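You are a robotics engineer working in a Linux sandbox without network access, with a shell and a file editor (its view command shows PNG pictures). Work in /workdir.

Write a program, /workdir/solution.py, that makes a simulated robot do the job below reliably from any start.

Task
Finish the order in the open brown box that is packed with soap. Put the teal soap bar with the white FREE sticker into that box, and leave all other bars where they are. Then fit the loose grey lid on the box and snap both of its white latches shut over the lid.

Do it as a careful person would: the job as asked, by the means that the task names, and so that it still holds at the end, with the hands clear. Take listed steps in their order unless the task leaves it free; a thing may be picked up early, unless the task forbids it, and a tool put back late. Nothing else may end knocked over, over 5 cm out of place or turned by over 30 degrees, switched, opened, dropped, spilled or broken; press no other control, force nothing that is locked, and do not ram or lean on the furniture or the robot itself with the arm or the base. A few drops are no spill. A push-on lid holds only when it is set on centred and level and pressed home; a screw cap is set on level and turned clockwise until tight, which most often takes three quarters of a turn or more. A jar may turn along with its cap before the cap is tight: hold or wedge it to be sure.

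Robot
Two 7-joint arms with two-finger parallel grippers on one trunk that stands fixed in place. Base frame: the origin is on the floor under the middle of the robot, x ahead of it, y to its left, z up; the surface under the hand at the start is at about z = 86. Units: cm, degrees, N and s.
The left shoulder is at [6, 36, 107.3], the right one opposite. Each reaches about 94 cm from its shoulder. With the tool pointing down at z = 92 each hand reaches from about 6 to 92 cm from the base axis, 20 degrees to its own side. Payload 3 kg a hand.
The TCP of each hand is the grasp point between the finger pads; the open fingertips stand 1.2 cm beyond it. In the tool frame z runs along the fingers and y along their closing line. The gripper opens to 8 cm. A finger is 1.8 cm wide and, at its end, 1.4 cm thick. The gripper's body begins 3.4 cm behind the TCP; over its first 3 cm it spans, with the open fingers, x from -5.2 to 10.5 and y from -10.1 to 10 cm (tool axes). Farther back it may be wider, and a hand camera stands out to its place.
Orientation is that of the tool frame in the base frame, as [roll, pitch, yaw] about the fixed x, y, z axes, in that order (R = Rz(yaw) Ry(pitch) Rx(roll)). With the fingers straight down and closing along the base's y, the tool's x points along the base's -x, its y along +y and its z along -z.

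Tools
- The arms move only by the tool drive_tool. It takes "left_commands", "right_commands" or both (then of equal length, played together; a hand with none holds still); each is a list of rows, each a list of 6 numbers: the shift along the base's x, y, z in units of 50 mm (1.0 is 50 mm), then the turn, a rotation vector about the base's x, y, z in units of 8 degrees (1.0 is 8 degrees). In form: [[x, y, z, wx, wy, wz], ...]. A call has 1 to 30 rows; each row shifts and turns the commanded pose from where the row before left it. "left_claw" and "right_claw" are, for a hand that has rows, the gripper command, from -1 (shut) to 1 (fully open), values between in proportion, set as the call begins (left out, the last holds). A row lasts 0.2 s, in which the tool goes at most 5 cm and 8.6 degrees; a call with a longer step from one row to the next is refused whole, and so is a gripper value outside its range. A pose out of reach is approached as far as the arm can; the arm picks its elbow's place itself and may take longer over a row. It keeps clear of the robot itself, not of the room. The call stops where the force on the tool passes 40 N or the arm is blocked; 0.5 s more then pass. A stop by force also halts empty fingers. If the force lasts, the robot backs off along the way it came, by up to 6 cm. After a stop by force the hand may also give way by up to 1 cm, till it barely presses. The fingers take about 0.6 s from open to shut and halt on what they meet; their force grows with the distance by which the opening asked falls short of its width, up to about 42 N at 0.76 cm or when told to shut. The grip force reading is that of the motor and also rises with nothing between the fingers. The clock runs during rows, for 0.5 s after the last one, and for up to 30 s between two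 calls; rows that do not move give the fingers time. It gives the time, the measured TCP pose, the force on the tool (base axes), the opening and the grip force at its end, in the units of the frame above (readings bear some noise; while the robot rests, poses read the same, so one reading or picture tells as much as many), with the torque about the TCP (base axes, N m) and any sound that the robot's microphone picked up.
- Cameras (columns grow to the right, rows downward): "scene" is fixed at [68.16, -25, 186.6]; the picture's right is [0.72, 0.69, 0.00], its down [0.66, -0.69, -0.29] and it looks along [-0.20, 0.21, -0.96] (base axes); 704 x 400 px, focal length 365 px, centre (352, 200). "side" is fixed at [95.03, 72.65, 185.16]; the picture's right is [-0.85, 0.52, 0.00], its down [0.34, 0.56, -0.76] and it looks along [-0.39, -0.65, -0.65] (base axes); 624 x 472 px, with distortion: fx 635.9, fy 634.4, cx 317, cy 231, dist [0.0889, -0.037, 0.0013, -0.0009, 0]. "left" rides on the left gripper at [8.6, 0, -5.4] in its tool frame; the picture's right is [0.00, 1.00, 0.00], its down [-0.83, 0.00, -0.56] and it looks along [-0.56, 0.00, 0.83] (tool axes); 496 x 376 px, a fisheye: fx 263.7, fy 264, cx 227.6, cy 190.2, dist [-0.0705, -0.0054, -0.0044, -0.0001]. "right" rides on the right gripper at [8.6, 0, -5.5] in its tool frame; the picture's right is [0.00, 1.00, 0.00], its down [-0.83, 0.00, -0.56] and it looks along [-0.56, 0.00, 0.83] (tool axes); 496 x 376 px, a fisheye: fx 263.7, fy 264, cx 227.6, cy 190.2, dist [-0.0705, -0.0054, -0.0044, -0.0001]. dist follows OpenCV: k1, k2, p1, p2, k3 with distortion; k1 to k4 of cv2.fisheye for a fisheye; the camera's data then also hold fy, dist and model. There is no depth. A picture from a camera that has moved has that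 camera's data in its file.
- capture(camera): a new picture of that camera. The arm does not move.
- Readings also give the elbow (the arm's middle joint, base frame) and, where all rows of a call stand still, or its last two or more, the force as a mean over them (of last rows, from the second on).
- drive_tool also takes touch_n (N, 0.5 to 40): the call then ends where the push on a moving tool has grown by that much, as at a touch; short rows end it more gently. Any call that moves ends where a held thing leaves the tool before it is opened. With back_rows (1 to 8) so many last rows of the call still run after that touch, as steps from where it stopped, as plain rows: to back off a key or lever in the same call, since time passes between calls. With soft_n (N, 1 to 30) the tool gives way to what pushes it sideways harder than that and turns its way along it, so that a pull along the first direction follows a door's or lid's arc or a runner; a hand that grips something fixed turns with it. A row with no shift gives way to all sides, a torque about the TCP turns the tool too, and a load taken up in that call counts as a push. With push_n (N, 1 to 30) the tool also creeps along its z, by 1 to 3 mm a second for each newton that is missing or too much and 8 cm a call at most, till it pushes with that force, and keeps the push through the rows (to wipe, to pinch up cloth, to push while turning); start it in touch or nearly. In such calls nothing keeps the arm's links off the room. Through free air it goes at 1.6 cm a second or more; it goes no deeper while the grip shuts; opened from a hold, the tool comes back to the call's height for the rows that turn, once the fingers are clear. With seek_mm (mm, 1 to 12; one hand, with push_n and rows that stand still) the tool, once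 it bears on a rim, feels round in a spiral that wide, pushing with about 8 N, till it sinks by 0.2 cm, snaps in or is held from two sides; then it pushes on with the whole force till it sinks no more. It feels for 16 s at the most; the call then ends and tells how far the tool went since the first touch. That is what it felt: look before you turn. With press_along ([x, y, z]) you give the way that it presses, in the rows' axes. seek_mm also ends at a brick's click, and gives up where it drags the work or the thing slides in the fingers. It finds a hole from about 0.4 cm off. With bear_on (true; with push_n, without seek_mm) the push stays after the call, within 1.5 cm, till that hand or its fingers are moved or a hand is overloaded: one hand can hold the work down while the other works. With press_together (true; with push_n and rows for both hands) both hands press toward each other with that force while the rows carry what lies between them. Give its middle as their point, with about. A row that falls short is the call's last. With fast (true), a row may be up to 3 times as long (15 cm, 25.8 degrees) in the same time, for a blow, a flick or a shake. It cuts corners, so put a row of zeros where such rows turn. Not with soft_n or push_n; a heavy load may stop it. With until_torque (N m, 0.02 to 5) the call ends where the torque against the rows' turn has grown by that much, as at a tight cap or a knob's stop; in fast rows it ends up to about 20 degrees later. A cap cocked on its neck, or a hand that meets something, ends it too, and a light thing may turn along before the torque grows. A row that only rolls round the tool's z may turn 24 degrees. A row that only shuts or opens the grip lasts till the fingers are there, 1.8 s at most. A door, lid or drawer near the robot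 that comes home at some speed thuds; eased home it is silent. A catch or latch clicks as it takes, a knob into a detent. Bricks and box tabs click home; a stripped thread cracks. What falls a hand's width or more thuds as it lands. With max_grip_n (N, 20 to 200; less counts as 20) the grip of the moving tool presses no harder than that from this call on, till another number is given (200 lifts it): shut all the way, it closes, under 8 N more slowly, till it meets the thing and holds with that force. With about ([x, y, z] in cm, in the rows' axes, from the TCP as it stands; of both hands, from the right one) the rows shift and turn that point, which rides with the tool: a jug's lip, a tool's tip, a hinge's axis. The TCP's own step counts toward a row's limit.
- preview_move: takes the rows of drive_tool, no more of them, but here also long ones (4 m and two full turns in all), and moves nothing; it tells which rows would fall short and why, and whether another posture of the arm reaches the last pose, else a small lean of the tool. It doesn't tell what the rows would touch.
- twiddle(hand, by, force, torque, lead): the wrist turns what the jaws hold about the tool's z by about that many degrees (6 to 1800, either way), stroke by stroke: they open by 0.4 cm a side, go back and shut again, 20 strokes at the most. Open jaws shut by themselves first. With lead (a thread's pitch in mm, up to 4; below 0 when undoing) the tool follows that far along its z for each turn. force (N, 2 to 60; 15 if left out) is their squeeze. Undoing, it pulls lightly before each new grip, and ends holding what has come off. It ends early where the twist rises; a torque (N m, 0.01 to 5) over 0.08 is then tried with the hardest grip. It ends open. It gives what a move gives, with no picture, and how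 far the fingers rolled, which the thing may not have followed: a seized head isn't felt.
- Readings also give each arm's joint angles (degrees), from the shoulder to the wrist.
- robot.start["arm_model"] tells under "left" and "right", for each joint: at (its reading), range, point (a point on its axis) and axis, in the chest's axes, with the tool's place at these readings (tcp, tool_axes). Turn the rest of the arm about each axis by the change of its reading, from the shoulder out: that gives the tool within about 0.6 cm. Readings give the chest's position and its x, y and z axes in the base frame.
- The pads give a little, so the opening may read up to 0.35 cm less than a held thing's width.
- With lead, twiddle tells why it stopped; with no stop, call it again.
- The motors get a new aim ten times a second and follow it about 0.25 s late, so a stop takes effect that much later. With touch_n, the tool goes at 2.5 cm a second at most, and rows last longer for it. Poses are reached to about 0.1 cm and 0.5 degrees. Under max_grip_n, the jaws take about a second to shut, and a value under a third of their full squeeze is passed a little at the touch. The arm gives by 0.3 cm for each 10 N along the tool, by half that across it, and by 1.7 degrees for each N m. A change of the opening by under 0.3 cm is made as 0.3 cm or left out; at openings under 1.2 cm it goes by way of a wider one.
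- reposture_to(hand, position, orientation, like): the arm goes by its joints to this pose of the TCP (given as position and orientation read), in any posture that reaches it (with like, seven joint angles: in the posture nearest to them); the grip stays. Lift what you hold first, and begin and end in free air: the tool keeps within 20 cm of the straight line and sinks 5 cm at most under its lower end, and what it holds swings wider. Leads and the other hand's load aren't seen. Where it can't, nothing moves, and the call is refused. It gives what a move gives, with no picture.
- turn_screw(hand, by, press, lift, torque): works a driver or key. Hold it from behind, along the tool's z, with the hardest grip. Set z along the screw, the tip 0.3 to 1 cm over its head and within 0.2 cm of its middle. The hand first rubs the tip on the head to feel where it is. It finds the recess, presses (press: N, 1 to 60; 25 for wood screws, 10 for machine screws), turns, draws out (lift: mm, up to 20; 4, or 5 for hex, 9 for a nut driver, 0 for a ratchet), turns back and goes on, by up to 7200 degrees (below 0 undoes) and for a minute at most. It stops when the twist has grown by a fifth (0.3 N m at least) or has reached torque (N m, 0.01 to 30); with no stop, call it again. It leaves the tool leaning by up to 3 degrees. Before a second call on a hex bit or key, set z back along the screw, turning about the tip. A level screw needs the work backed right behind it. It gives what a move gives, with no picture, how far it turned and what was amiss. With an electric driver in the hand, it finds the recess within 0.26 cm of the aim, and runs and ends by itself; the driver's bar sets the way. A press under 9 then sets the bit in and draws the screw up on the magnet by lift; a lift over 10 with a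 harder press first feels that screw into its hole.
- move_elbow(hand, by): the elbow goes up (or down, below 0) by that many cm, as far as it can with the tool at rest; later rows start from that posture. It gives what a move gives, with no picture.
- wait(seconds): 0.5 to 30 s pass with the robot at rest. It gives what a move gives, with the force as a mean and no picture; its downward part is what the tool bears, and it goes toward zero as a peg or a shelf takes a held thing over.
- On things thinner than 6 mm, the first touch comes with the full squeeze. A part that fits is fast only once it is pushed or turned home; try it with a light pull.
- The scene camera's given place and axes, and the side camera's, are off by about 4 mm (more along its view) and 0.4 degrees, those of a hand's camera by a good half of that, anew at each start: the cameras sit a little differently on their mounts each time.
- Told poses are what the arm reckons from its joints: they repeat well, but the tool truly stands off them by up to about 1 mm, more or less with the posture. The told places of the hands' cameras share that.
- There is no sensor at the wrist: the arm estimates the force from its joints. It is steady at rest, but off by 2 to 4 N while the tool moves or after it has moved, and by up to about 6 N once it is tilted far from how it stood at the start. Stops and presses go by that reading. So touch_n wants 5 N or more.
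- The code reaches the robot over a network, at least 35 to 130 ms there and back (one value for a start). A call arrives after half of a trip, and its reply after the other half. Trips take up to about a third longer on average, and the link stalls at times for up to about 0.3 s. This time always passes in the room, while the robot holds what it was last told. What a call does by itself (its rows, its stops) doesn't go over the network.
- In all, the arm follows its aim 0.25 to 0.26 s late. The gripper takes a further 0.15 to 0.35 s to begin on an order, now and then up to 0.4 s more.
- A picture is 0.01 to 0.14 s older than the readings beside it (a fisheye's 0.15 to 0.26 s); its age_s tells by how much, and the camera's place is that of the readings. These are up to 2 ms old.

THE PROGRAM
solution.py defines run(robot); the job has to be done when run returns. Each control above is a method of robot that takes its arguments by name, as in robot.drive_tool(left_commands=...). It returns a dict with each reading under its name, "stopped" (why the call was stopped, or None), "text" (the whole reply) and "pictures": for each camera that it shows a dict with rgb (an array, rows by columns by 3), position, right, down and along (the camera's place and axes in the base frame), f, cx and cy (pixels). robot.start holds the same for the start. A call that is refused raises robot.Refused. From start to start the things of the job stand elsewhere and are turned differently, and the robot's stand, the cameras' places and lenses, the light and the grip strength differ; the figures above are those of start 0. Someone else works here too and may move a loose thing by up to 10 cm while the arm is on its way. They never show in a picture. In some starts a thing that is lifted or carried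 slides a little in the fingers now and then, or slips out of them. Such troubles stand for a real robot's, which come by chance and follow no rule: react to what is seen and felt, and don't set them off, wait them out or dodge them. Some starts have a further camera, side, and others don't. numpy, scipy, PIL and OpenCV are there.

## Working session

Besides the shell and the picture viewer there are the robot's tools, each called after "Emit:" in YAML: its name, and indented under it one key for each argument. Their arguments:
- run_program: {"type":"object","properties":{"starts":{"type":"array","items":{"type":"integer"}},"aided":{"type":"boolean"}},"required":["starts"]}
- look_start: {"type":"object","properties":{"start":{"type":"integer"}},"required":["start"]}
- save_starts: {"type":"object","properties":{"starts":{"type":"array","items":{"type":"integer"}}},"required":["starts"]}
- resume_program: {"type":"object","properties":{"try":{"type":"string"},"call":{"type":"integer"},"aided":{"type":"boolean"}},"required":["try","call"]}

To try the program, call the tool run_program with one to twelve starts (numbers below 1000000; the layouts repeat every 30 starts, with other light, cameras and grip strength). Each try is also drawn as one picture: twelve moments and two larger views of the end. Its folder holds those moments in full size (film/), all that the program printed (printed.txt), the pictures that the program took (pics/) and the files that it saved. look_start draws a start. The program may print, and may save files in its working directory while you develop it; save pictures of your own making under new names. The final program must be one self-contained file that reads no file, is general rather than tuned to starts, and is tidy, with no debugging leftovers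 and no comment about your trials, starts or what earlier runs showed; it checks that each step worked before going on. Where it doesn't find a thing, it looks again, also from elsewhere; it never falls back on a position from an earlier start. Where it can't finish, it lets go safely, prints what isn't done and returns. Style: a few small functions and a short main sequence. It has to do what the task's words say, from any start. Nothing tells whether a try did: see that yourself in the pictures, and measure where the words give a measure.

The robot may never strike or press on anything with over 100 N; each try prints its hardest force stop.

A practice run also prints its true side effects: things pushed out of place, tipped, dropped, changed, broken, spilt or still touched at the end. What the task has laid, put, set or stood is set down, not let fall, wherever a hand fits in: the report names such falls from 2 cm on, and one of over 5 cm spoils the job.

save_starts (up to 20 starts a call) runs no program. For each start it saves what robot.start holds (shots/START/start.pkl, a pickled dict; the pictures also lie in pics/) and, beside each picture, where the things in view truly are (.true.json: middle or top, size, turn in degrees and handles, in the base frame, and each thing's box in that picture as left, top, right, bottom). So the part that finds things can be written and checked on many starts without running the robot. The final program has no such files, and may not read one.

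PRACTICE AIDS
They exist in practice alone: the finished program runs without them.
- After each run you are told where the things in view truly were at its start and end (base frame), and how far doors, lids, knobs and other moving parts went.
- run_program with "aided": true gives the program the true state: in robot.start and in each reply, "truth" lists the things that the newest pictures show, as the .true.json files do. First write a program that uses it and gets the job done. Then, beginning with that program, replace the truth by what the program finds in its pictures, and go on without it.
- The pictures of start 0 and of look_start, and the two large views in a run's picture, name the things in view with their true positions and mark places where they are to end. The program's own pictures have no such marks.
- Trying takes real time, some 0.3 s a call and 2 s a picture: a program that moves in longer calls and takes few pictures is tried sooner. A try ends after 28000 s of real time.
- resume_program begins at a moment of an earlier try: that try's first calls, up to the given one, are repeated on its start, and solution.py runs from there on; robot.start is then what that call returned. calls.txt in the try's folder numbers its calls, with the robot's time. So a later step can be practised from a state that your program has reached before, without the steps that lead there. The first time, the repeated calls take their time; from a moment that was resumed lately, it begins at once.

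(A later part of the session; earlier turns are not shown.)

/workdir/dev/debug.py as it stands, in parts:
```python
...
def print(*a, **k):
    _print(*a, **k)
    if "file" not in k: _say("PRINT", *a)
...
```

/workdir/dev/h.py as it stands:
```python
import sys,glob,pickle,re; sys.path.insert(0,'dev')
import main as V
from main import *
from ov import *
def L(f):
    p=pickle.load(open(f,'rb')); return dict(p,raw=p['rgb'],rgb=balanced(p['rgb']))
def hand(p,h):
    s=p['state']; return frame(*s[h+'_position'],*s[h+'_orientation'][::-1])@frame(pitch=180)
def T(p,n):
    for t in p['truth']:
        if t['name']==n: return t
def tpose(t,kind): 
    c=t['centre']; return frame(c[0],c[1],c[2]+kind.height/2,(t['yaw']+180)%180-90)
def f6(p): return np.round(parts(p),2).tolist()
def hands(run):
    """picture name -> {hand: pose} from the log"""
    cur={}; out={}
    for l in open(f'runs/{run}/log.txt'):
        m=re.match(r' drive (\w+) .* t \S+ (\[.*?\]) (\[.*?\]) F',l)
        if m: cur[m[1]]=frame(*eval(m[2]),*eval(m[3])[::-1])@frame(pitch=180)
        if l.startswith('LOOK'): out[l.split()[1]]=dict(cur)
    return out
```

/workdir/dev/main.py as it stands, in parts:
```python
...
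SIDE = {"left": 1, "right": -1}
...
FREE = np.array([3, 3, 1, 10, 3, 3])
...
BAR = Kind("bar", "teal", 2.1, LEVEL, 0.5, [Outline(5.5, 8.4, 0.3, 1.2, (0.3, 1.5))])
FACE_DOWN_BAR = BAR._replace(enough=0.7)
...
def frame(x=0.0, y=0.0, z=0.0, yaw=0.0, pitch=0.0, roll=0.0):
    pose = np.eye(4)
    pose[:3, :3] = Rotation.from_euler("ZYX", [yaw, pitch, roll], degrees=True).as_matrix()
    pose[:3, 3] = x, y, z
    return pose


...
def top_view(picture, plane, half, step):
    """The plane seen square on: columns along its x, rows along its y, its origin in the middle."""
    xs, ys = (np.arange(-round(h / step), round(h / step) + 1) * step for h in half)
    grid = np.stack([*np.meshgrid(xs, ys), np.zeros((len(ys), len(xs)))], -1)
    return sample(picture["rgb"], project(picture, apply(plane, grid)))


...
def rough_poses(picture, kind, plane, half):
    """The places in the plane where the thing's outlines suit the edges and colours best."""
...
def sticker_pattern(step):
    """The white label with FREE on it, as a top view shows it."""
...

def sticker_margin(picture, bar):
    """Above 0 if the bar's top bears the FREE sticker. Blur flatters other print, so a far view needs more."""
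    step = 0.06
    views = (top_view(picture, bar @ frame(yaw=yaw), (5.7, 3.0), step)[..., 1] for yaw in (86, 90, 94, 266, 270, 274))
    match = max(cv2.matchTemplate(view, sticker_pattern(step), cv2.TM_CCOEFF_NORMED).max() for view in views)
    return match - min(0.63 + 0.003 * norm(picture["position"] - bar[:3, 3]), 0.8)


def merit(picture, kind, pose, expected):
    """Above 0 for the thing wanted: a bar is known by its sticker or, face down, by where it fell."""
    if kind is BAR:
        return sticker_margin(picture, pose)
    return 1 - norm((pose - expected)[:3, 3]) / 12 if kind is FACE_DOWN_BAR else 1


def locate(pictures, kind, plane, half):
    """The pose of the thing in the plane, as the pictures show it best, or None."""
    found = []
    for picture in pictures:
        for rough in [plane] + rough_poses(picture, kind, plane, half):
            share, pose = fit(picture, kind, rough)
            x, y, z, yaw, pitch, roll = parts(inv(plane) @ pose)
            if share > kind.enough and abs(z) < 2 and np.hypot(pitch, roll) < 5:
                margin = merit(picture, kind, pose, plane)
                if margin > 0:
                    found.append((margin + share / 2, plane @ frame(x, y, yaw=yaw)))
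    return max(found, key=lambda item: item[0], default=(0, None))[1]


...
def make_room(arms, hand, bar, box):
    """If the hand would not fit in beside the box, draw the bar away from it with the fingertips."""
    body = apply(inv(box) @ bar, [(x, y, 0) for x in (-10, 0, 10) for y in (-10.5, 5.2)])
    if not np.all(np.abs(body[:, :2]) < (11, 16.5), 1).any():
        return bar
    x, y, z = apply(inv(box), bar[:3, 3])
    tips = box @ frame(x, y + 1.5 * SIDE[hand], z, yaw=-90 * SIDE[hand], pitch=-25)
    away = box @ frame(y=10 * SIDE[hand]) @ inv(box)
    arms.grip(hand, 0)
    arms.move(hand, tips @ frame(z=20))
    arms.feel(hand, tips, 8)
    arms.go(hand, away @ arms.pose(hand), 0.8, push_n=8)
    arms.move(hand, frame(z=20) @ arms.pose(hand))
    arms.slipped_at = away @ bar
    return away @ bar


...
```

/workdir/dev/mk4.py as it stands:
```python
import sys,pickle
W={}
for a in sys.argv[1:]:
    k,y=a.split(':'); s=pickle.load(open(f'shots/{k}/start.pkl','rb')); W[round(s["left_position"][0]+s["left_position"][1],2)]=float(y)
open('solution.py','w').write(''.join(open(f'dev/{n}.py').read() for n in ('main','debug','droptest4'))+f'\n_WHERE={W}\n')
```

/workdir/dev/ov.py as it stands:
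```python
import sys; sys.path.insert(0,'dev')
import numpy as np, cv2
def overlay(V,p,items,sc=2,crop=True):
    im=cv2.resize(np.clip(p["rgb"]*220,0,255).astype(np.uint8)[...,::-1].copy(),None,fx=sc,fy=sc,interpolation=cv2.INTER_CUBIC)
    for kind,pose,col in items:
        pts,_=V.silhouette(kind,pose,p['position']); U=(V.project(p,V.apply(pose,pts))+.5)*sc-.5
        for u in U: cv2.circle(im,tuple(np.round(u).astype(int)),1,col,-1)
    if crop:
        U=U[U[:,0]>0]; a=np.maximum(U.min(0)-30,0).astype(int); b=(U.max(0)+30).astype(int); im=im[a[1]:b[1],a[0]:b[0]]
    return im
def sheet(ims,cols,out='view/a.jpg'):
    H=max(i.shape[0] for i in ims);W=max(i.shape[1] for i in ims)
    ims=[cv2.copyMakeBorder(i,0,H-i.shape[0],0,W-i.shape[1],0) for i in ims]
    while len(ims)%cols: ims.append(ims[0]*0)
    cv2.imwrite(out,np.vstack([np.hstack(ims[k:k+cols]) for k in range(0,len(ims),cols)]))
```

View /workdir/dev/fd3.png

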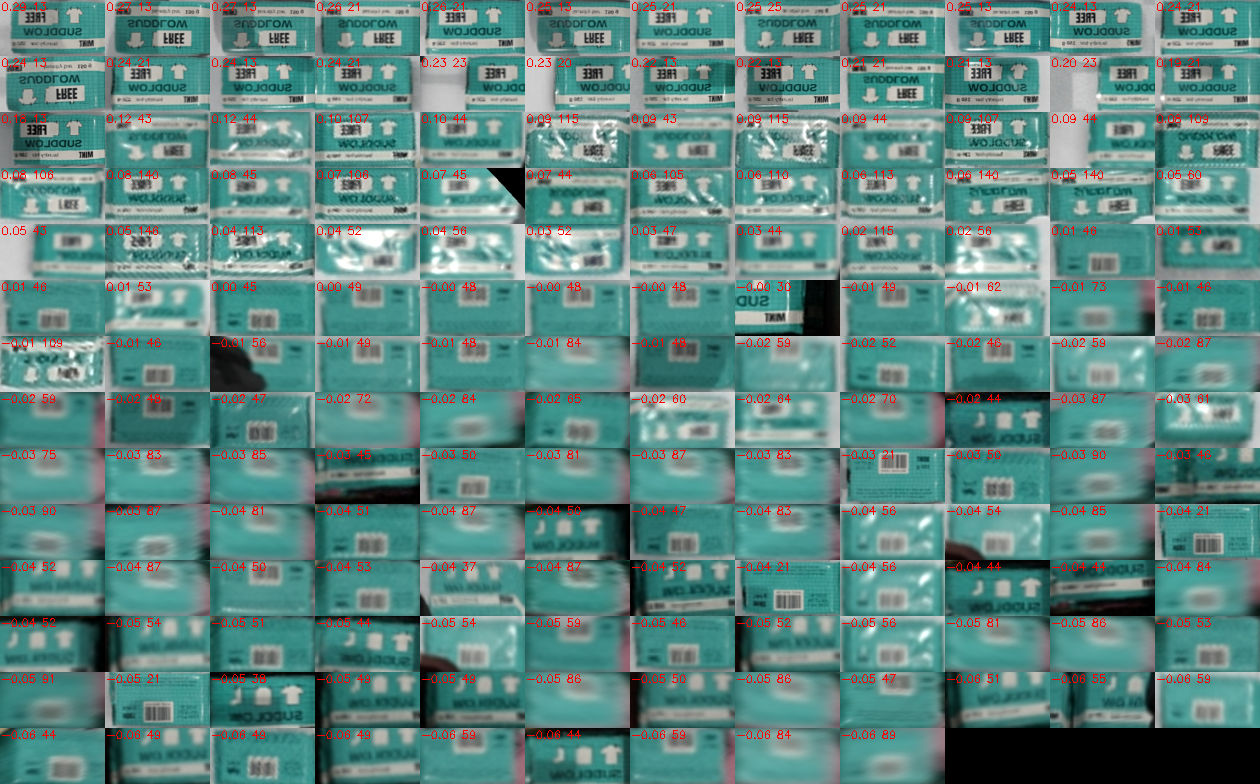

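```bash
cd /workdir; cat > dev/fd4.py <<'E'
import sys; sys.path.insert(0,'dev')
from h import *
import collections,os
R=pickle.load(open('dev/fd2.pkl','rb'))
for r in R: r['raw']=r['margin']+min(0.63+0.003*r['d'],0.8)
by=collections.defaultdict(list)
for r in R:
    run,name=r['f'].split('/')[1:]
    if name[:2] in('08','09','10') : by[run].append((round(r['raw'],2),name[3:4],int(r['d']),np.round(r['pose'][:2,3]).astype(int).tolist()))
for k,v in by.items():
    v.sort(reverse=True); t=v[0][3]
    pos=[x[:3] for x in v if np.hypot(*(np.array(x[3])-t))<5]; neg=[x for x in v if np.hypot(*(np.array(x[3])-t))>=5]
    print(k,t,pos[:4],'NEG',neg[:1])
E
python3 dev/fd4.py; grep -h "sticker_in_box" runs/01[6789]_*/log.txt runs/020_*/log.txt | awk '{print $2,$3}' | sort | uniq -c | tr '\n' ';'
```

```text
019_start0 [48, 16] [(np.float64(0.95), 'l', 21), (np.float64(0.93), 'l', 12), (np.float32(0.79), 's', 108), (np.float64(0.58), 'l', 23)] NEG []
019_start10 [39, 24] [(np.float64(0.94), 'l', 20), (np.float64(0.93), 'l', 22), (np.float32(0.86), 's', 109)] NEG [(np.float64(0.92), 'l', 13, [45, 20])]
019_start12 [32, 16] [(np.float64(0.96), 'l', 12), (np.float64(0.95), 'l', 21)] NEG [(np.float32(0.73), 's', 128, [69, 54])]
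019_start2 [58, 37] [(np.float64(0.94), 'l', 12), (np.float64(0.92), 'l', 23), (np.float64(0.92), 'l', 21)] NEG [(np.float64(0.55), 'l', 9, [63, 40])]
019_start4 [60, 32] [(np.float64(0.94), 'l', 21), (np.float64(0.91), 'l', 12), (np.float32(0.85), 's', 112)] NEG [(np.float64(0.69), 'l', 48, [91, 49])]
019_start8 [52, 33] [(np.float64(0.92), 'l', 21), (np.float64(0.91), 'l', 23), (np.float64(0.88), 'l', 12)] NEG [(np.float64(0.64), 'l', 40, [78, 10])]
019_start9 [40, 30] [(np.float64(0.96), 'l', 21), (np.float64(0.91), 'l', 12), (np.float32(0.89), 's', 114), (np.float64(0.58), 'l', 23)] NEG []
020_start0 [48, 16] [(np.float64(0.86), 'l', 43), (np.float32(0.79), 's', 108), (np.float64(0.78), 'r', 52)] NEG [(np.float32(0.74), 'r', 83, [75, 50])]
020_start12 [31, 16] [(np.float64(0.85), 'l', 44), (np.float64(0.8), 'r', 53)] NEG [(np.float32(0.75), 'r', 86, [70, 56])]
020_start4 [59, 32] [(np.float32(0.85), 's', 112), (np.float64(0.8), 'l', 46)] NEG [(np.float32(0.76), 'r', 90, [89, 50])]
020_start8 [52, 33] [(np.float64(0.84), 'l', 44), (np.float32(0.78), 'r', 64)] NEG [(np.float32(0.76), 'r', 84, [77, 50])]
020_start9 [40, 30] [(np.float32(0.89), 's', 114), (np.float64(0.88), 'l', 42), (np.float32(0.73), 'r', 61)] NEG [(np.float64(0.71), 'r', 52, [71, -22])]
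017_start101 [54, 29] [(np.float64(0.83), 'l', 44), (np.float32(0.81), 'r', 61), (np.float32(0.8), 's', 110)] NEG [(np.float32(0.76), 'r', 87, [74, 55])]
017_start107 [77, 27] [(np.float32(0.82), 's', 114), (np.float64(0.77), 'l', 55)] NEG [(np.float64(0.7), 'r', 55, [77, -15])]
017_start112 [42, 17] [(np.float32(0.87), 's', 106), (np.float64(0.85), 'l', 42), (np.float64(0.83), 'r', 52)] NEG [(np.float32(0.77), 'r', 85, [70, 54])]
017_start115 [49, 31] [(np.float32(0.85), 's', 140), (np.float64(0.85), 'l', 43), (np.float32(0.77), 'r', 61)] NEG [(np.float32(0.77), 'r', 86, [74, 54])]
017_start128 [51, 33] [(np.float32(0.89), 's', 106), (np.float32(0.89), 's', 106), (np.float64(0.82), 'l', 44), (np.float32(0.73), 'r', 63)] NEG [(np.float32(0.74), 'r', 80, [69, 49])]
017_start137 [76, 27] [(np.float32(0.86), 's', 104), (np.float64(0.81), 'l', 55)] NEG [(np.float32(0.75), 'r', 89, [80, 55])]
017_start140 [45, 33] [(np.float64(0.88), 'l', 43), (np.float32(0.86), 's', 112), (np.float32(0.78), 'r', 62)] NEG [(np.float32(0.76), 'r', 81, [69, 49])]
017_start149 [48, 21] [(np.float32(0.87), 's', 105), (np.float64(0.83), 'l', 43), (np.float64(0.82), 'r', 55)] NEG [(np.float32(0.76), 'r', 87, [74, 55])]
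017_start159 [39, 30] [(np.float64(0.87), 'l', 42), (np.float32(0.76), 'r', 61)] NEG [(np.float32(0.76), 'r', 82, [74, 49])]
017_start174 [40, 28] [(np.float64(0.85), 'l', 42), (np.float32(0.84), 's', 149), (np.float32(0.78), 'r', 59)] NEG [(np.float32(0.78), 'r', 91, [83, 55])]
018_start115 [49, 31] [(np.float32(0.85), 's', 140), (np.float64(0.85), 'l', 43), (np.float32(0.79), 'r', 62)] NEG [(np.float32(0.77), 'r', 86, [74, 54])]
018_start180 [48, 16] [(np.float64(0.82), 'r', 52), (np.float64(0.82), 'l', 43), (np.float32(0.78), 's', 110)] NEG [(np.float32(0.78), 'r', 82, [74, 49])]
018_start192 [32, 16] [(np.float32(0.9), 's', 106), (np.float64(0.82), 'r', 53), (np.float64(0.79), 'l', 43)] NEG [(np.float32(0.77), 'r', 89, [77, 56])]
018_start203 [40, 29] [(np.float64(0.85), 'l', 42), (np.float32(0.78), 'r', 60)] NEG [(np.float32(0.79), 'r', 83, [74, 50])]
018_start214 [59, 32] [(np.float64(0.8), 'l', 46)] NEG [(np.float32(0.75), 'r', 84, [79, 48])]
018_start225 [36, 27] [(np.float32(0.85), 'r', 59), (np.float32(0.84), 's', 146), (np.float64(0.82), 'l', 42)] NEG [(np.float64(0.73), 'r', 54, [71, 2])]
018_start236 [51, 44] [(np.float32(0.85), 's', 146), (np.float64(0.85), 'l', 47), (np.float32(0.75), 'r', 72)] NEG [(np.float32(0.78), 'r', 93, [88, 55])]
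018_start247 [47, 18] [(np.float64(0.86), 'l', 43), (np.float32(0.82), 's', 108), (np.float64(0.8), 'r', 54)] NEG [(np.float64(0.73), 'r', 50, [67, -21])]
018_start258 [47, 30] [(np.float64(0.81), 'l', 43), (np.float64(0.8), 'l', 42), (np.float32(0.79), 'r', 61)] NEG [(np.float32(0.72), 'l', 68, [76, -17])]
018_start269 [49, 22] [(np.float32(0.87), 's', 140), (np.float64(0.84), 'l', 43), (np.float64(0.83), 'r', 55)] NEG [(np.float64(0.85), 'l', 43, [48, 17])]
      1 False -0.07;      1 False -0.08;      4 False -0.09;      6 False -0.10;      2 False -0.11;      1 False -0.12;      1 False -0.13;      1 False -0.14;      1 True 0.15;      1 True 0.22;
```

```bash
cd /workdir; cat > dev/fd5.py <<'E'
import sys; sys.path.insert(0,'dev')
from h import *
R=pickle.load(open('dev/fd2.pkl','rb'))
for r in R: r['raw']=r['margin']+min(0.63+0.003*r['d'],0.8)
R=[r for r in R if r['raw']>0.68]
step=0.06
def barcode(w,h,bw,bh,pad,dark=0.3,teal=0.3):
    n=lambda v:round(v/step)
    t=np.full((n(h+2*pad),n(w+2*pad)),teal,np.float32); cy,cx=np.array(t.shape)//2
    t[cy-n(h/2):cy+n(h/2),cx-n(w/2):cx+n(w/2)]=1; t[cy-n(bh/2):cy+n(bh/2),cx-n(bw/2):cx+n(bw/2)]=dark
    return cv2.GaussianBlur(t,(0,0),0.12/step)
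S=sticker_pattern(step)
def m(v,t): return max(cv2.matchTemplate(np.ascontiguousarray(x),t,cv2.TM_CCOEFF_NORMED).max() for x in (v,v[::-1,::-1]))
B=barcode(3.1,2.0,2.4,1.4,0.3)
for r in R:
    v=r['view']; r['bc']=m(v[...,1],B)
    red=v[12:-12,25:-25,0]
    r['white']=np.mean(red>(np.percentile(red,97)+np.percentile(red,20))/2)
import matplotlib; matplotlib.use('Agg'); import matplotlib.pyplot as plt
f,a=plt.subplots(1,2,figsize=(13,6))
a[0].scatter([r['raw'] for r in R],[r['bc'] for r in R],c=[r['d'] for r in R],s=8,cmap='jet'); a[0].set_ylabel('barcode')
s=a[1].scatter([r['raw'] for r in R],[r['white'] for r in R],c=[r['d'] for r in R],s=8,cmap='jet'); plt.colorbar(s); a[1].set_ylabel('white')
plt.tight_layout(); plt.savefig('dev/fd5.png',dpi=80)
E
python3 dev/fd5.py
```

```text
Traceback (most recent call last):
  File "/workdir/dev/fd5.py", line 19, in <module>
    import matplotlib; matplotlib.use('Agg'); import matplotlib.pyplot as plt
    ^^^^^^^^^^^^^^^^^
ModuleNotFoundError: No module named 'matplotlib'
```

```bash
cd /workdir; python3 - <<'E'
s=open('dev/fd5.py').read()
s=s[:s.index('import matplotlib')]+'''
def plot(key,lo,hi):
    im=np.full((520,620,3),255,np.uint8)
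    X=lambda x:int(40+(x-.68)/.3*570); Y=lambda y:int(490-(y-lo)/(hi-lo)*480)
    for x in np.arange(.7,.98,.05): cv2.line(im,(X(x),0),(X(x),500),(220,)*3); cv2.putText(im,f"{x:.2f}",(X(x)-14,514),0,.4,(0,0,0))
    for y in np.linspace(lo,hi,7): cv2.line(im,(40,Y(y)),(620,Y(y)),(220,)*3); cv2.putText(im,f"{y:.2f}",(2,Y(y)+4),0,.4,(0,0,0))
    for r in R: cv2.circle(im,(X(r['raw']),Y(r[key])),2,(0,0,255) if r['d']<35 else (0,160,0) if r['d']<68 else (255,0,0) if 'scene' not in r['f'] else (0,0,0),-1)
    return im
cv2.imwrite('dev/fd5.png',np.hstack([plot('bc',.3,.9),plot('white',0,.6)]))
'''
open('dev/fd5.py','w').write(s)
E
python3 dev/fd5.py
```

```text
(no output)
```

View /workdir/dev/fd5.png

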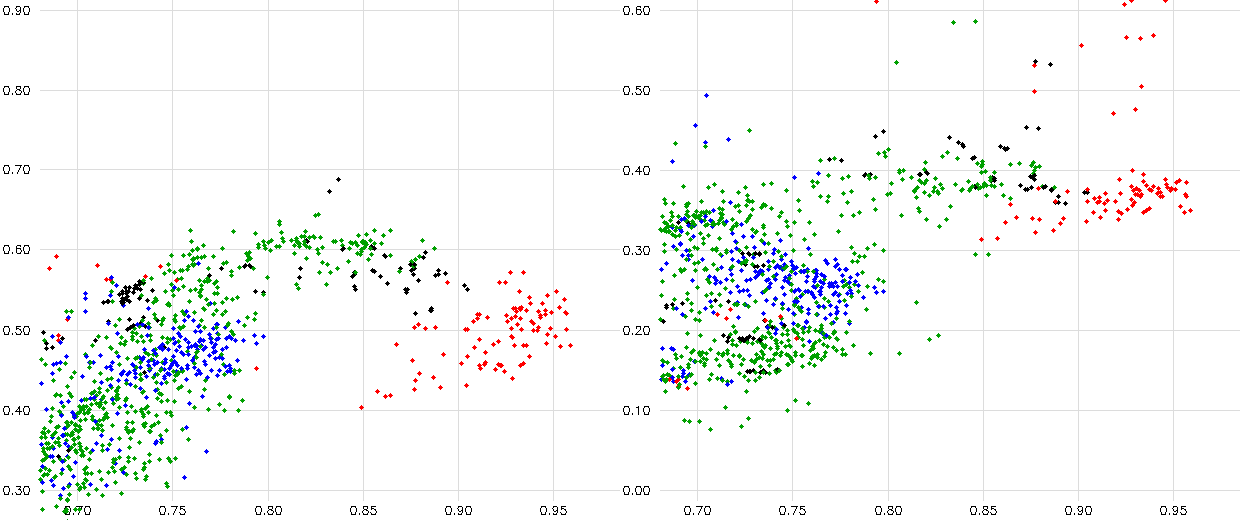

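```bash
cd /workdir; cp dev/main.py dev/main_v3.py; python3 - <<'E'
s=open('dev/main.py').read()
a=s.index('def sticker_margin'); b=s.index('def merit')
s=s[:a]+'''def sticker_margin(picture, bar):
    """Above 0 if the bar's top bears the FREE sticker, as against other print or the barcode on a plain back."""
    step = 0.06
    views = (top_view(picture, bar @ frame(yaw=yaw), (5.7, 3.0), step)[..., 1] for yaw in (86, 90, 94, 266, 270, 274))
    match = max(cv2.matchTemplate(view, sticker_pattern(step), cv2.TM_CCOEFF_NORMED).max() for view in views)
    face = top_view(picture, bar, (2.3, 4.2), step)[..., 0]
    printed = np.mean(face > np.percentile(face, [20, 97]).mean())
    return match - 0.77 - 0.35 * max(0.35 - printed, 0)


'''+s[b:]
s=s.replace("tips = box @ frame(x, y + 1.5 * SIDE[hand], z, yaw=-90 * SIDE[hand], pitch=-25)","tips = box @ frame(x, SIDE[hand] * max(abs(y) - 1, 19), z, yaw=-90 * SIDE[hand], pitch=-25)")
open('dev/main.py','w').write(s)
E
sed -n '/LOOK 1[2-9]/p;/sticker/p;/bar_in/p' runs/018_start180/log.txt | cut -c1-100 | head -20; grep -n "watch\|sticker\|LOOK" runs/018_start180/log.txt | cut -c1-80 | head -30
```

```text
  bar_in_box False -0.10 (1.3s)
  bar_in_box False -0.10 (0.5s)
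LOOK 12_left 
LOOK 13_left 
  bar_in_box True 0.20 (0.2s)
LOOK 14_left 
LOOK 15_right 
LOOK 16_scene 
LOOK 17_right 
LOOK 18_left 
LOOK 19_left 
3:LOOK 01_left 
4:LOOK 02_right 
5:LOOK 03_scene 
8:LOOK 04_left 
11:LOOK 05_right 
13:  watch box [68.45, -13.44, 100.0, 2.0, 0.0, 0.0] (17.7s)
14:LOOK 06_left 
16:LOOK 07_right 
20:LOOK 08_left 
21:LOOK 09_right 
22:LOOK 10_scene 
28:LOOK 11_left 
31:LOOK 12_left 
43:LOOK 13_left 
47:LOOK 14_left 
48:LOOK 15_right 
49:LOOK 16_scene 
54:LOOK 17_right 
62:LOOK 18_left 
64:LOOK 19_left 
68:LOOK 20_left 
71:LOOK 21_left 
78:LOOK 22_left 
81:LOOK 23_left 
84:LOOK 24_right 
86:  watch lid [68.42, -13.42, 100.3, 2.18, 0.0, 0.0] (9.8s)
96:LOOK 25_left 
99:LOOK 26_left 
102:LOOK 27_right 
104:  watch lid [68.44, -13.5, 100.3, 2.19, 0.0, 0.0] (7.4s)
```

```bash
cd /workdir; cat > dev/fd6.py <<'E'
import sys; sys.path.insert(0,'dev')
from h import *
from multiprocessing import Pool
jobs=[]
for run in sorted(glob.glob('runs/01[5678]_*')):
    try: lines=open(run+'/log.txt').read().split('\n')
    except: continue
    box=None; last=None
    for l in lines:
        if l.startswith('  watch box'): box=frame(*eval(l[l.index('['):l.index(']')+1]))
        if l.startswith('LOOK'): last=l.split()[1]
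        if l.startswith('  bar_in_box') and box is not None: jobs.append((run,last,box,l.split()[1]))
def work(j):
    run,name,box,lab=j; p=L(f'{run}/{name}.pkl')
    return run,name,lab,max((sticker_margin(p,b) for b in rough_poses(p,BAR,box@frame(z=-3.2),(10,14))),default=-1)
with Pool(2) as P: R=P.map(work,jobs)
print('POS',sorted(round(float(r[3]),2) for r in R if r[2]=='True'))
print('NEG',sorted(round(float(r[3]),2) for r in R if r[2]=='False')[-25:],len(R))
print([r for r in R if r[2]=='False' and r[3]>-0.04])
R=pickle.load(open('dev/fd2.pkl','rb'))
for r in R:
    raw=r['margin']+min(0.63+0.003*r['d'],0.8); red=r['view'][12:-12,25:-25,0]
    r['margin']=raw-0.77-0.35*max(0.35-np.mean(red>np.percentile(red,[20,97]).mean()),0)
S=sorted([r for r in R if -0.025<r['margin']<0.04],key=lambda r:-r['margin']); print(len(S))
def tile(r):
    v=np.clip(r['view']*200,0,255).astype(np.uint8); v=cv2.resize(v,None,fx=.55,fy=.55,interpolation=cv2.INTER_AREA)
    cv2.putText(v,f"{r['margin']:.3f} {r['d']:.0f}",(1,10),0,0.36,(255,0,0),1); return v
n=12; ts=[tile(r) for r in S][:168]; ts+= [ts[0]*0]*(-len(ts)%n)
cv2.imwrite('dev/fd3.png',np.vstack([np.hstack(ts[i:i+n]) for i in range(0,len(ts),n)])[...,::-1])
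E
time OMP_NUM_THREADS=1 OPENBLAS_NUM_THREADS=1 python3 dev/fd6.py
```

```text
POS [0.12, 0.12, 0.12, 0.13, 0.13, 0.13, 0.13, 0.13, 0.14, 0.14, 0.14, 0.14, 0.14, 0.15, 0.15, 0.15, 0.16, 0.16, 0.16, 0.17, 0.17, 0.17, 0.17, 0.18, 0.18, 0.18]
NEG [-0.15, -0.15, -0.15, -0.15, -0.15, -0.15, -0.15, -0.15, -0.15, -0.15, -0.14, -0.14, -0.14, -0.14, -0.14, -0.14, -0.14, -0.13, -0.13, -0.13, -0.13, -0.12, -0.12, -0.11, -0.1] 111
[]
92
real	0m15.835s
user	0m29.283s
sys	0m0.367s
```

View /workdir/dev/fd3.png

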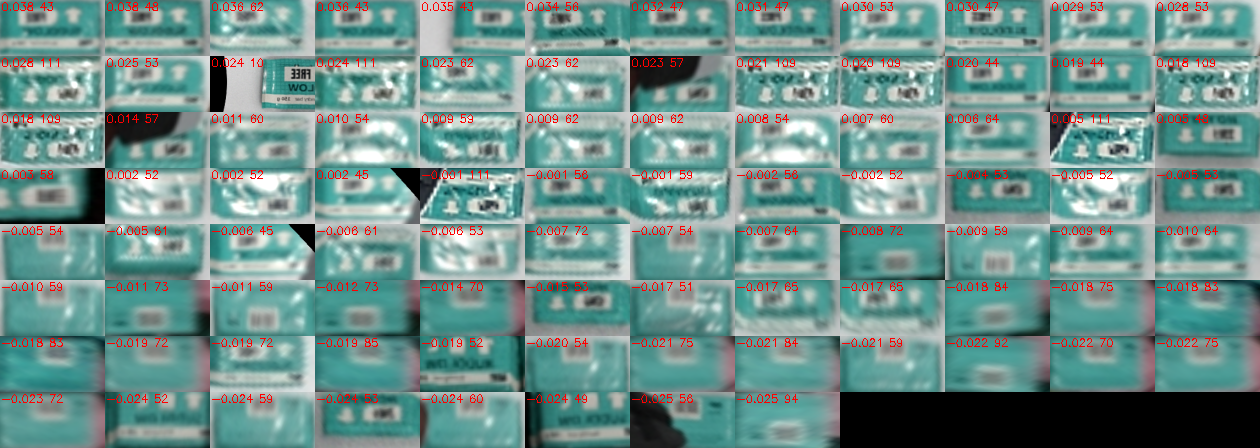

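```bash
cd /workdir; python3 - <<'E'
s=open('dev/main.py').read()
a=s.index('def sticker_margin'); b=s.index('def locate')
s=s[:a]+'''def white_share(picture, bar):
    """How much of the bar's top is white: over a third of its front, but only a barcode on its back."""
    red = top_view(picture, bar, (2.3, 4.2), 0.06)[..., 0]
    return np.mean(red > np.percentile(red, [20, 97]).mean())


def sticker_margin(picture, bar):
    """Above 0 if the bar's top bears the FREE sticker."""
    step = 0.06
    views = (top_view(picture, bar @ frame(yaw=yaw), (5.7, 3.0), step)[..., 1] for yaw in (86, 90, 94, 266, 270, 274))
    match = max(cv2.matchTemplate(view, sticker_pattern(step), cv2.TM_CCOEFF_NORMED).max() for view in views)
    return match - 0.77 - 0.35 * max(0.35 - white_share(picture, bar), 0)


def merit(picture, kind, pose, expected):
    """Above 0 for the thing wanted: the bar is known by its sticker or, face down, by where it fell."""
    if kind is FACE_DOWN_BAR:
        return (white_share(picture, pose) < 0.28) - norm((pose - expected)[:3, 3]) / 14
    return sticker_margin(picture, pose) if kind is BAR else 1


'''+s[b:]
open('dev/main.py','w').write(s)
E
python3 dev/mk4.py 0:22.9 12:20.5 8:18.5 2:21.5 10:19.5 9:17.5; python3 -c "import ast;ast.parse(open('solution.py').read())"
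```

```text
(no output)
```

Emit:
run_program:
  starts: [0,12,8,2,10,9]
  aided: true

```text
start 0: the program ran to its end; ended at 194 s after 92 calls; force stops 0; side effects: none; picture: runs/021_start0/film.png
truly, at the start (base frame, cm): stickered soap bar middle [47.8, 16.0, 87.0], turned 30.0 degrees; storage box middle [68.7, -13.3, 93.0], turned -88.0 degrees; left box-one latch middle [68.1, 1.6, 98.2], turned to 170.0 degrees (shut 0.0, open 170.0); right box-one latch middle [69.2, -28.1, 98.2], turned to 170.0 degrees (shut 0.0, open 170.0); soap bar middle [66.6, -18.9, 93.6], turned -87.0 degrees; soap bar middle [66.0, -19.1, 91.5], turned -88.0 degrees; soap bar middle [73.8, -18.7, 93.7], turned -86.0 degrees; soap bar middle [65.6, -19.2, 89.4], turned -88.0 degrees; soap bar middle [73.5, -18.9, 91.6], turned -87.0 degrees; soap bar middle [66.2, -7.4, 93.6], turned -88.0 degrees; soap bar middle [65.2, -19.2, 87.3], turned -88.0 degrees; soap bar middle [73.1, -19.0, 89.5], turned -87.0 degrees; soap bar middle [73.4, -7.0, 93.7], turned -89.0 degrees; soap bar middle [65.5, -7.5, 91.5], turned -88.0 degrees; soap bar middle [78.1, 35.4, 88.4], turned -150.0 degrees; soap bar middle [72.6, -18.9, 87.4], turned -86.0 degrees
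truly, at the end (base frame, cm): stickered soap bar middle [66.1, -7.8, 95.7], turned -88.0 degrees; storage box middle [68.7, -13.3, 93.0], turned -88.0 degrees; left box-one latch middle [68.1, 1.6, 98.2], turned to 170.0 degrees (shut 0.0, open 170.0); right box-one latch middle [69.2, -28.1, 98.2], turned to 170.0 degrees (shut 0.0, open 170.0); soap bar middle [66.2, -7.4, 93.6], turned -88.0 degrees; soap bar middle [73.4, -7.0, 93.6], turned -89.0 degrees; soap bar middle [65.5, -7.5, 91.5], turned -88.0 degrees; soap bar middle [66.6, -19.0, 93.6], turned -87.0 degrees; soap bar middle [73.0, -7.2, 91.5], turned -88.0 degrees; soap bar middle [73.8, -18.7, 93.6], turned -87.0 degrees; soap bar middle [65.1, -7.6, 89.4], turned -88.0 degrees; soap bar middle [66.0, -19.1, 91.5], turned -88.0 degrees; soap bar middle [72.6, -7.2, 89.4], turned -89.0 degrees; soap bar middle [73.4, -18.9, 91.5], turned -87.0 degrees; soap bar middle [64.8, -7.6, 87.3], turned -88.0 degrees; soap bar middle [65.6, -19.2, 89.4], turned -88.0 degrees
truly, parts that move: left box-one latch turns from 0 (shut) to 170 (open) degrees: 170 at the start, 170 to 170 on the way, 170 at the end; right box-one latch turns from 0 (shut) to 170 (open) degrees: 170 at the start, 170 to 170 on the way, 170 at the end
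pack_bar: forced drop at 22.9: []
packed

start 12: the program ran to its end; ended at 137 s after 66 calls; force stops 0; side effects: none; picture: runs/021_start12/film.png
truly, at the start (base frame, cm): stickered soap bar middle [31.8, 16.5, 87.0], turned -25.0 degrees; storage box middle [63.7, -8.3, 93.0], turned -88.0 degrees; left box-one latch middle [63.1, 6.6, 98.2], turned to 170.0 degrees (shut 0.0, open 170.0); right box-one latch middle [64.2, -23.1, 98.2], turned to 170.0 degrees (shut 0.0, open 170.0); soap bar middle [61.6, -13.9, 93.6], turned -87.0 degrees; soap bar middle [61.0, -14.1, 91.5], turned -88.0 degrees; soap bar middle [60.6, -14.2, 89.4], turned -88.0 degrees; soap bar middle [68.9, -13.7, 93.7], turned -86.0 degrees; soap bar middle [68.5, -13.9, 91.6], turned -87.0 degrees; soap bar middle [61.2, -2.4, 93.6], turned -88.0 degrees; soap bar middle [60.2, -14.2, 87.3], turned -88.0 degrees; soap bar middle [60.5, -2.5, 91.5], turned -88.0 degrees; soap bar middle [68.1, -14.0, 89.5], turned -87.0 degrees; soap bar middle [60.1, -2.6, 89.4], turned -88.0 degrees; soap bar middle [68.4, -2.0, 93.7], turned -89.0 degrees; box lid middle [39.0, -5.0, 86.7], turned -90.0 degrees
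truly, at the end (base frame, cm): stickered soap bar middle [61.0, -3.6, 95.7], turned 92.0 degrees; storage box middle [63.7, -8.3, 93.0], turned -88.0 degrees; left box-one latch middle [63.1, 6.6, 98.2], turned to 170.0 degrees (shut 0.0, open 170.0); right box-one latch middle [64.2, -23.1, 98.2], turned to 170.0 degrees (shut 0.0, open 170.0); soap bar middle [61.2, -2.4, 93.6], turned -88.0 degrees; soap bar middle [68.4, -2.0, 93.6], turned -89.0 degrees; soap bar middle [60.5, -2.5, 91.5], turned -88.0 degrees; soap bar middle [61.6, -13.9, 93.6], turned -87.0 degrees; soap bar middle [68.0, -2.2, 91.5], turned -88.0 degrees; soap bar middle [68.8, -13.8, 93.6], turned -87.0 degrees; soap bar middle [60.1, -2.6, 89.4], turned -88.0 degrees; soap bar middle [61.0, -14.1, 91.5], turned -88.0 degrees; soap bar middle [67.6, -2.2, 89.4], turned -89.0 degrees; soap bar middle [68.4, -13.9, 91.5], turned -87.0 degrees; soap bar middle [59.8, -2.6, 87.3], turned -88.0 degrees; soap bar middle [60.6, -14.2, 89.4], turned -88.0 degrees
truly, parts that move: left box-one latch turns from 0 (shut) to 170 (open) degrees: 170 at the start, 170 to 170 on the way, 170 at the end; right box-one latch turns from 0 (shut) to 170 (open) degrees: 170 at the start, 170 to 170 on the way, 170 at the end
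pack_bar: forced drop at 20.5: [([-2.0, 29.8, -13.0], 157.0, 0)]
packed

start 8: the program ran to its end; ended at 194 s after 92 calls; force stops 0; side effects: none; picture: runs/021_start8/film.png
truly, at the start (base frame, cm): stickered soap bar middle [51.5, 33.3, 87.0], turned -101.0 degrees; storage box middle [63.7, -13.3, 93.0], turned -88.0 degrees; left box-one latch middle [63.1, 1.6, 98.2], turned to 170.0 degrees (shut 0.0, open 170.0); right box-one latch middle [64.2, -28.1, 98.2], turned to 170.0 degrees (shut 0.0, open 170.0); soap bar middle [61.6, -18.9, 93.6], turned -87.0 degrees; soap bar middle [61.0, -19.1, 91.5], turned -88.0 degrees; soap bar middle [68.8, -18.7, 93.7], turned -86.0 degrees; soap bar middle [60.6, -19.2, 89.4], turned -88.0 degrees; soap bar middle [68.5, -18.9, 91.6], turned -87.0 degrees; soap bar middle [60.2, -19.2, 87.3], turned -88.0 degrees; soap bar middle [61.2, -7.4, 93.6], turned -88.0 degrees; soap bar middle [68.1, -19.0, 89.5], turned -87.0 degrees; soap bar middle [60.5, -7.5, 91.5], turned -88.0 degrees; soap bar middle [67.6, -18.9, 87.4], turned -86.0 degrees
truly, at the end (base frame, cm): stickered soap bar middle [61.1, -8.3, 95.7], turned 93.0 degrees; storage box middle [63.7, -13.3, 93.0], turned -88.0 degrees; left box-one latch middle [63.1, 1.6, 98.2], turned to 170.0 degrees (shut 0.0, open 170.0); right box-one latch middle [64.2, -28.1, 98.2], turned to 170.0 degrees (shut 0.0, open 170.0); soap bar middle [61.2, -7.4, 93.6], turned -88.0 degrees; soap bar middle [68.4, -7.0, 93.6], turned -89.0 degrees; soap bar middle [60.5, -7.5, 91.5], turned -88.0 degrees; soap bar middle [61.6, -18.9, 93.6], turned -87.0 degrees; soap bar middle [68.0, -7.2, 91.5], turned -88.0 degrees; soap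 bar middle [68.8, -18.7, 93.6], turned -87.0 degrees; soap bar middle [60.1, -7.6, 89.4], turned -88.0 degrees; soap bar middle [61.0, -19.1, 91.5], turned -88.0 degrees; soap bar middle [67.5, -7.2, 89.4], turned -89.0 degrees; soap bar middle [68.4, -18.9, 91.5], turned -87.0 degrees; soap bar middle [59.8, -7.6, 87.3], turned -88.0 degrees; soap bar middle [60.6, -19.2, 89.4], turned -88.0 degrees
truly, parts that move: left box-one latch turns from 0 (shut) to 170 (open) degrees: 170 at the start, 170 to 170 on the way, 170 at the end; right box-one latch turns from 0 (shut) to 170 (open) degrees: 170 at the start, 170 to 170 on the way, 170 at the end
pack_bar: forced drop at 18.5: [([-7.2, 25.1, -13.0], 154.0, 180)]
packed

start 2: the program ran to its end; ended at 170 s after 85 calls; force stops 0; side effects: none; picture: runs/021_start2/film.png
truly, at the start (base frame, cm): stickered soap bar middle [58.3, 36.7, 87.0], turned -146.0 degrees; storage box middle [68.7, -8.3, 93.0], turned -88.0 degrees; left box-one latch middle [68.1, 6.6, 98.2], turned to 170.0 degrees (shut 0.0, open 170.0); right box-one latch middle [69.2, -23.1, 98.2], turned to 170.0 degrees (shut 0.0, open 170.0); soap bar middle [66.6, -13.9, 93.6], turned -87.0 degrees; soap bar middle [66.0, -14.1, 91.5], turned -88.0 degrees; soap bar middle [65.6, -14.2, 89.4], turned -88.0 degrees; soap bar middle [73.9, -13.7, 93.7], turned -86.0 degrees; soap bar middle [66.2, -2.4, 93.6], turned -88.0 degrees; soap bar middle [65.2, -14.2, 87.3], turned -88.0 degrees; soap bar middle [73.5, -13.9, 91.6], turned -87.0 degrees; soap bar middle [65.5, -2.5, 91.5], turned -88.0 degrees; box lid middle [44.0, -5.0, 86.7], turned -90.0 degrees; soap bar middle [73.1, -14.0, 89.5], turned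 -87.0 degrees; soap bar middle [65.1, -2.6, 89.4], turned -88.0 degrees; soap bar middle [73.4, -2.0, 93.7], turned -89.0 degrees
truly, at the end (base frame, cm): stickered soap bar middle [66.1, -3.5, 95.7], turned 92.0 degrees; storage box middle [68.7, -8.3, 93.0], turned -88.0 degrees; left box-one latch middle [68.1, 6.6, 98.2], turned to 170.0 degrees (shut 0.0, open 170.0); right box-one latch middle [69.2, -23.1, 98.2], turned to 170.0 degrees (shut 0.0, open 170.0); soap bar middle [66.2, -2.4, 93.6], turned -88.0 degrees; soap bar middle [73.4, -2.0, 93.6], turned -89.0 degrees; soap bar middle [65.5, -2.5, 91.5], turned -88.0 degrees; soap bar middle [66.6, -13.9, 93.6], turned -87.0 degrees; soap bar middle [73.0, -2.2, 91.5], turned -88.0 degrees; soap bar middle [73.8, -13.7, 93.6], turned -87.0 degrees; soap bar middle [65.1, -2.6, 89.4], turned -88.0 degrees; soap bar middle [66.0, -14.1, 91.5], turned -88.0 degrees; soap bar middle [72.6, -2.2, 89.4], turned -89.0 degrees; soap bar middle [73.4, -13.9, 91.5], turned -87.0 degrees; soap bar middle [64.8, -2.6, 87.3], turned -88.0 degrees; soap bar middle [65.6, -14.2, 89.4], turned -88.0 degrees
truly, parts that move: left box-one latch turns from 0 (shut) to 170 (open) degrees: 170 at the start, 170 to 170 on the way, 170 at the end; right box-one latch turns from 0 (shut) to 170 (open) degrees: 170 at the start, 170 to 170 on the way, 170 at the end
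pack_bar: forced drop at 21.5: [([2.7, 25.6, -13.0], 68.0, 180)]
packed

start 10: the program ran to its end; ended at 326 s after 149 calls; force stops 0; side effects: none; picture: runs/021_start10/film.png
truly, at the start (base frame, cm): stickered soap bar middle [38.7, 24.3, 87.0], turned -144.0 degrees; storage box middle [68.7, -13.2, 93.0], turned -88.0 degrees; left box-one latch middle [68.1, 1.6, 98.2], turned to 170.0 degrees (shut 0.0, open 170.0); right box-one latch middle [69.2, -28.1, 98.2], turned to 170.0 degrees (shut 0.0, open 170.0); soap bar middle [66.6, -18.9, 93.6], turned -87.0 degrees; soap bar middle [66.0, -19.1, 91.5], turned -88.0 degrees; soap bar middle [65.6, -19.2, 89.4], turned -88.0 degrees; soap bar middle [73.9, -18.7, 93.7], turned -86.0 degrees; soap bar middle [65.2, -19.2, 87.3], turned -88.0 degrees; soap bar middle [73.5, -18.9, 91.6], turned -87.0 degrees; soap bar middle [66.2, -7.3, 93.6], turned -88.0 degrees; soap bar middle [73.1, -19.0, 89.5], turned -87.0 degrees; soap bar middle [65.5, -7.5, 91.5], turned -88.0 degrees; soap bar middle [78.1, 35.5, 88.4], turned -150.0 degrees; box lid middle [44.0, -10.0, 86.7], turned -90.0 degrees; soap bar middle [73.4, -7.0, 93.7], turned -89.0 degrees
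truly, at the end (base frame, cm): stickered soap bar middle [66.0, -8.2, 95.7], turned 92.0 degrees; storage box middle [68.7, -13.2, 93.0], turned -88.0 degrees; left box-one latch middle [68.1, 1.6, 98.2], turned to 170.0 degrees (shut 0.0, open 170.0); right box-one latch middle [69.2, -28.1, 98.2], turned to 170.0 degrees (shut 0.0, open 170.0); soap bar middle [66.2, -7.3, 93.6], turned -88.0 degrees; soap bar middle [73.4, -7.0, 93.6], turned -89.0 degrees; soap bar middle [65.5, -7.5, 91.5], turned -88.0 degrees; soap bar middle [66.6, -18.9, 93.6], turned -87.0 degrees; soap bar middle [73.0, -7.2, 91.5], turned -88.0 degrees; soap bar middle [73.8, -18.7, 93.6], turned -87.0 degrees; soap bar middle [65.1, -7.6, 89.4], turned -88.0 degrees; soap bar middle [66.0, -19.1, 91.5], turned -88.0 degrees; soap bar middle [72.6, -7.2, 89.4], turned -89.0 degrees; soap bar middle [73.4, -18.9, 91.5], turned -87.0 degrees; soap bar middle [65.6, -19.2, 89.4], turned -88.0 degrees; soap bar middle [73.0, -19.0, 89.4], turned -87.0 degrees
truly, parts that move: left box-one latch turns from 0 (shut) to 170 (open) degrees: 170 at the start, 170 to 170 on the way, 170 at the end; right box-one latch turns from 0 (shut) to 170 (open) degrees: 170 at the start, 170 to 170 on the way, 170 at the end
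pack_bar: what the left hand held slipped out
pack_bar: what the left hand held slipped out
pack_bar: forced drop at 19.5: [([-6.3, 20.6, -13.0], -171.0, 180)]
packed

start 9: the program ran to its end; ended at 154 s after 73 calls; force stops 0; side effects: none; picture: runs/021_start9/film.png
truly, at the start (base frame, cm): stickered soap bar middle [39.8, 30.3, 87.0], turned 154.0 degrees; storage box middle [68.7, -13.2, 93.0], turned -88.0 degrees; left box-one latch middle [68.1, 1.6, 98.2], turned to 170.0 degrees (shut 0.0, open 170.0); right box-one latch middle [69.2, -28.1, 98.2], turned to 170.0 degrees (shut 0.0, open 170.0); soap bar middle [66.6, -18.9, 93.6], turned -87.0 degrees; soap bar middle [66.0, -19.1, 91.5], turned -88.0 degrees; soap bar middle [66.2, -7.3, 93.6], turned -88.0 degrees; soap bar middle [65.6, -19.2, 89.4], turned -88.0 degrees; soap bar middle [73.4, -7.0, 93.7], turned -89.0 degrees; soap bar middle [73.9, -18.7, 93.7], turned -86.0 degrees; soap bar middle [65.5, -7.5, 91.5], turned -88.0 degrees; soap bar middle [73.5, -18.9, 91.6], turned -87.0 degrees; soap bar middle [73.0, -7.2, 91.6], turned -89.0 degrees; soap bar middle [65.2, -19.2, 87.3], turned -88.0 degrees; soap bar middle [65.1, -7.6, 89.4], turned -88.0 degrees; soap bar middle [73.1, -19.0, 89.5], turned -87.0 degrees
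truly, at the end (base frame, cm): stickered soap bar middle [65.9, -8.2, 95.7], turned 91.0 degrees; storage box middle [68.7, -13.2, 93.0], turned -88.0 degrees; left box-one latch middle [68.1, 1.6, 98.2], turned to 170.0 degrees (shut 0.0, open 170.0); right box-one latch middle [69.2, -28.1, 98.2], turned to 170.0 degrees (shut 0.0, open 170.0); soap bar middle [66.2, -7.3, 93.6], turned -88.0 degrees; soap bar middle [73.4, -7.0, 93.6], turned -89.0 degrees; soap bar middle [65.5, -7.5, 91.5], turned -88.0 degrees; soap bar middle [66.6, -18.9, 93.6], turned -87.0 degrees; soap bar middle [73.0, -7.2, 91.5], turned -88.0 degrees; soap bar middle [73.8, -18.7, 93.6], turned -87.0 degrees; soap bar middle [65.1, -7.6, 89.4], turned -88.0 degrees; soap bar middle [66.0, -19.1, 91.5], turned -88.0 degrees; soap bar middle [72.5, -7.2, 89.4], turned -89.0 degrees; soap bar middle [73.4, -18.9, 91.5], turned -87.0 degrees; soap bar middle [64.8, -7.6, 87.3], turned -88.0 degrees; soap bar middle [65.6, -19.2, 89.4], turned -88.0 degrees
truly, parts that move: left box-one latch turns from 0 (shut) to 170 (open) degrees: 170 at the start, 170 to 170 on the way, 170 at the end; right box-one latch turns from 0 (shut) to 170 (open) degrees: 170 at the start, 170 to 170 on the way, 170 at the end
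pack_bar: forced drop at 17.5: [([-4.5, 21.8, -13.0], 117.0, 0)]
packed
```

```bash
cd /workdir; cp dev/main.py solution.py; python3 -m pyflakes solution.py 2>&1 | head; awk 'length>120' solution.py; wc -l solution.py; grep -n "open(\|truth\|pickle\|print(" solution.py; python3 -c "import solution"
```

```text
python3.13: No module named pyflakes
619 solution.py
601:            print(f"{step.__name__}: {trouble}")
619:    print("Not done: " + ", ".join(to_do) if to_do else "Done.")
```

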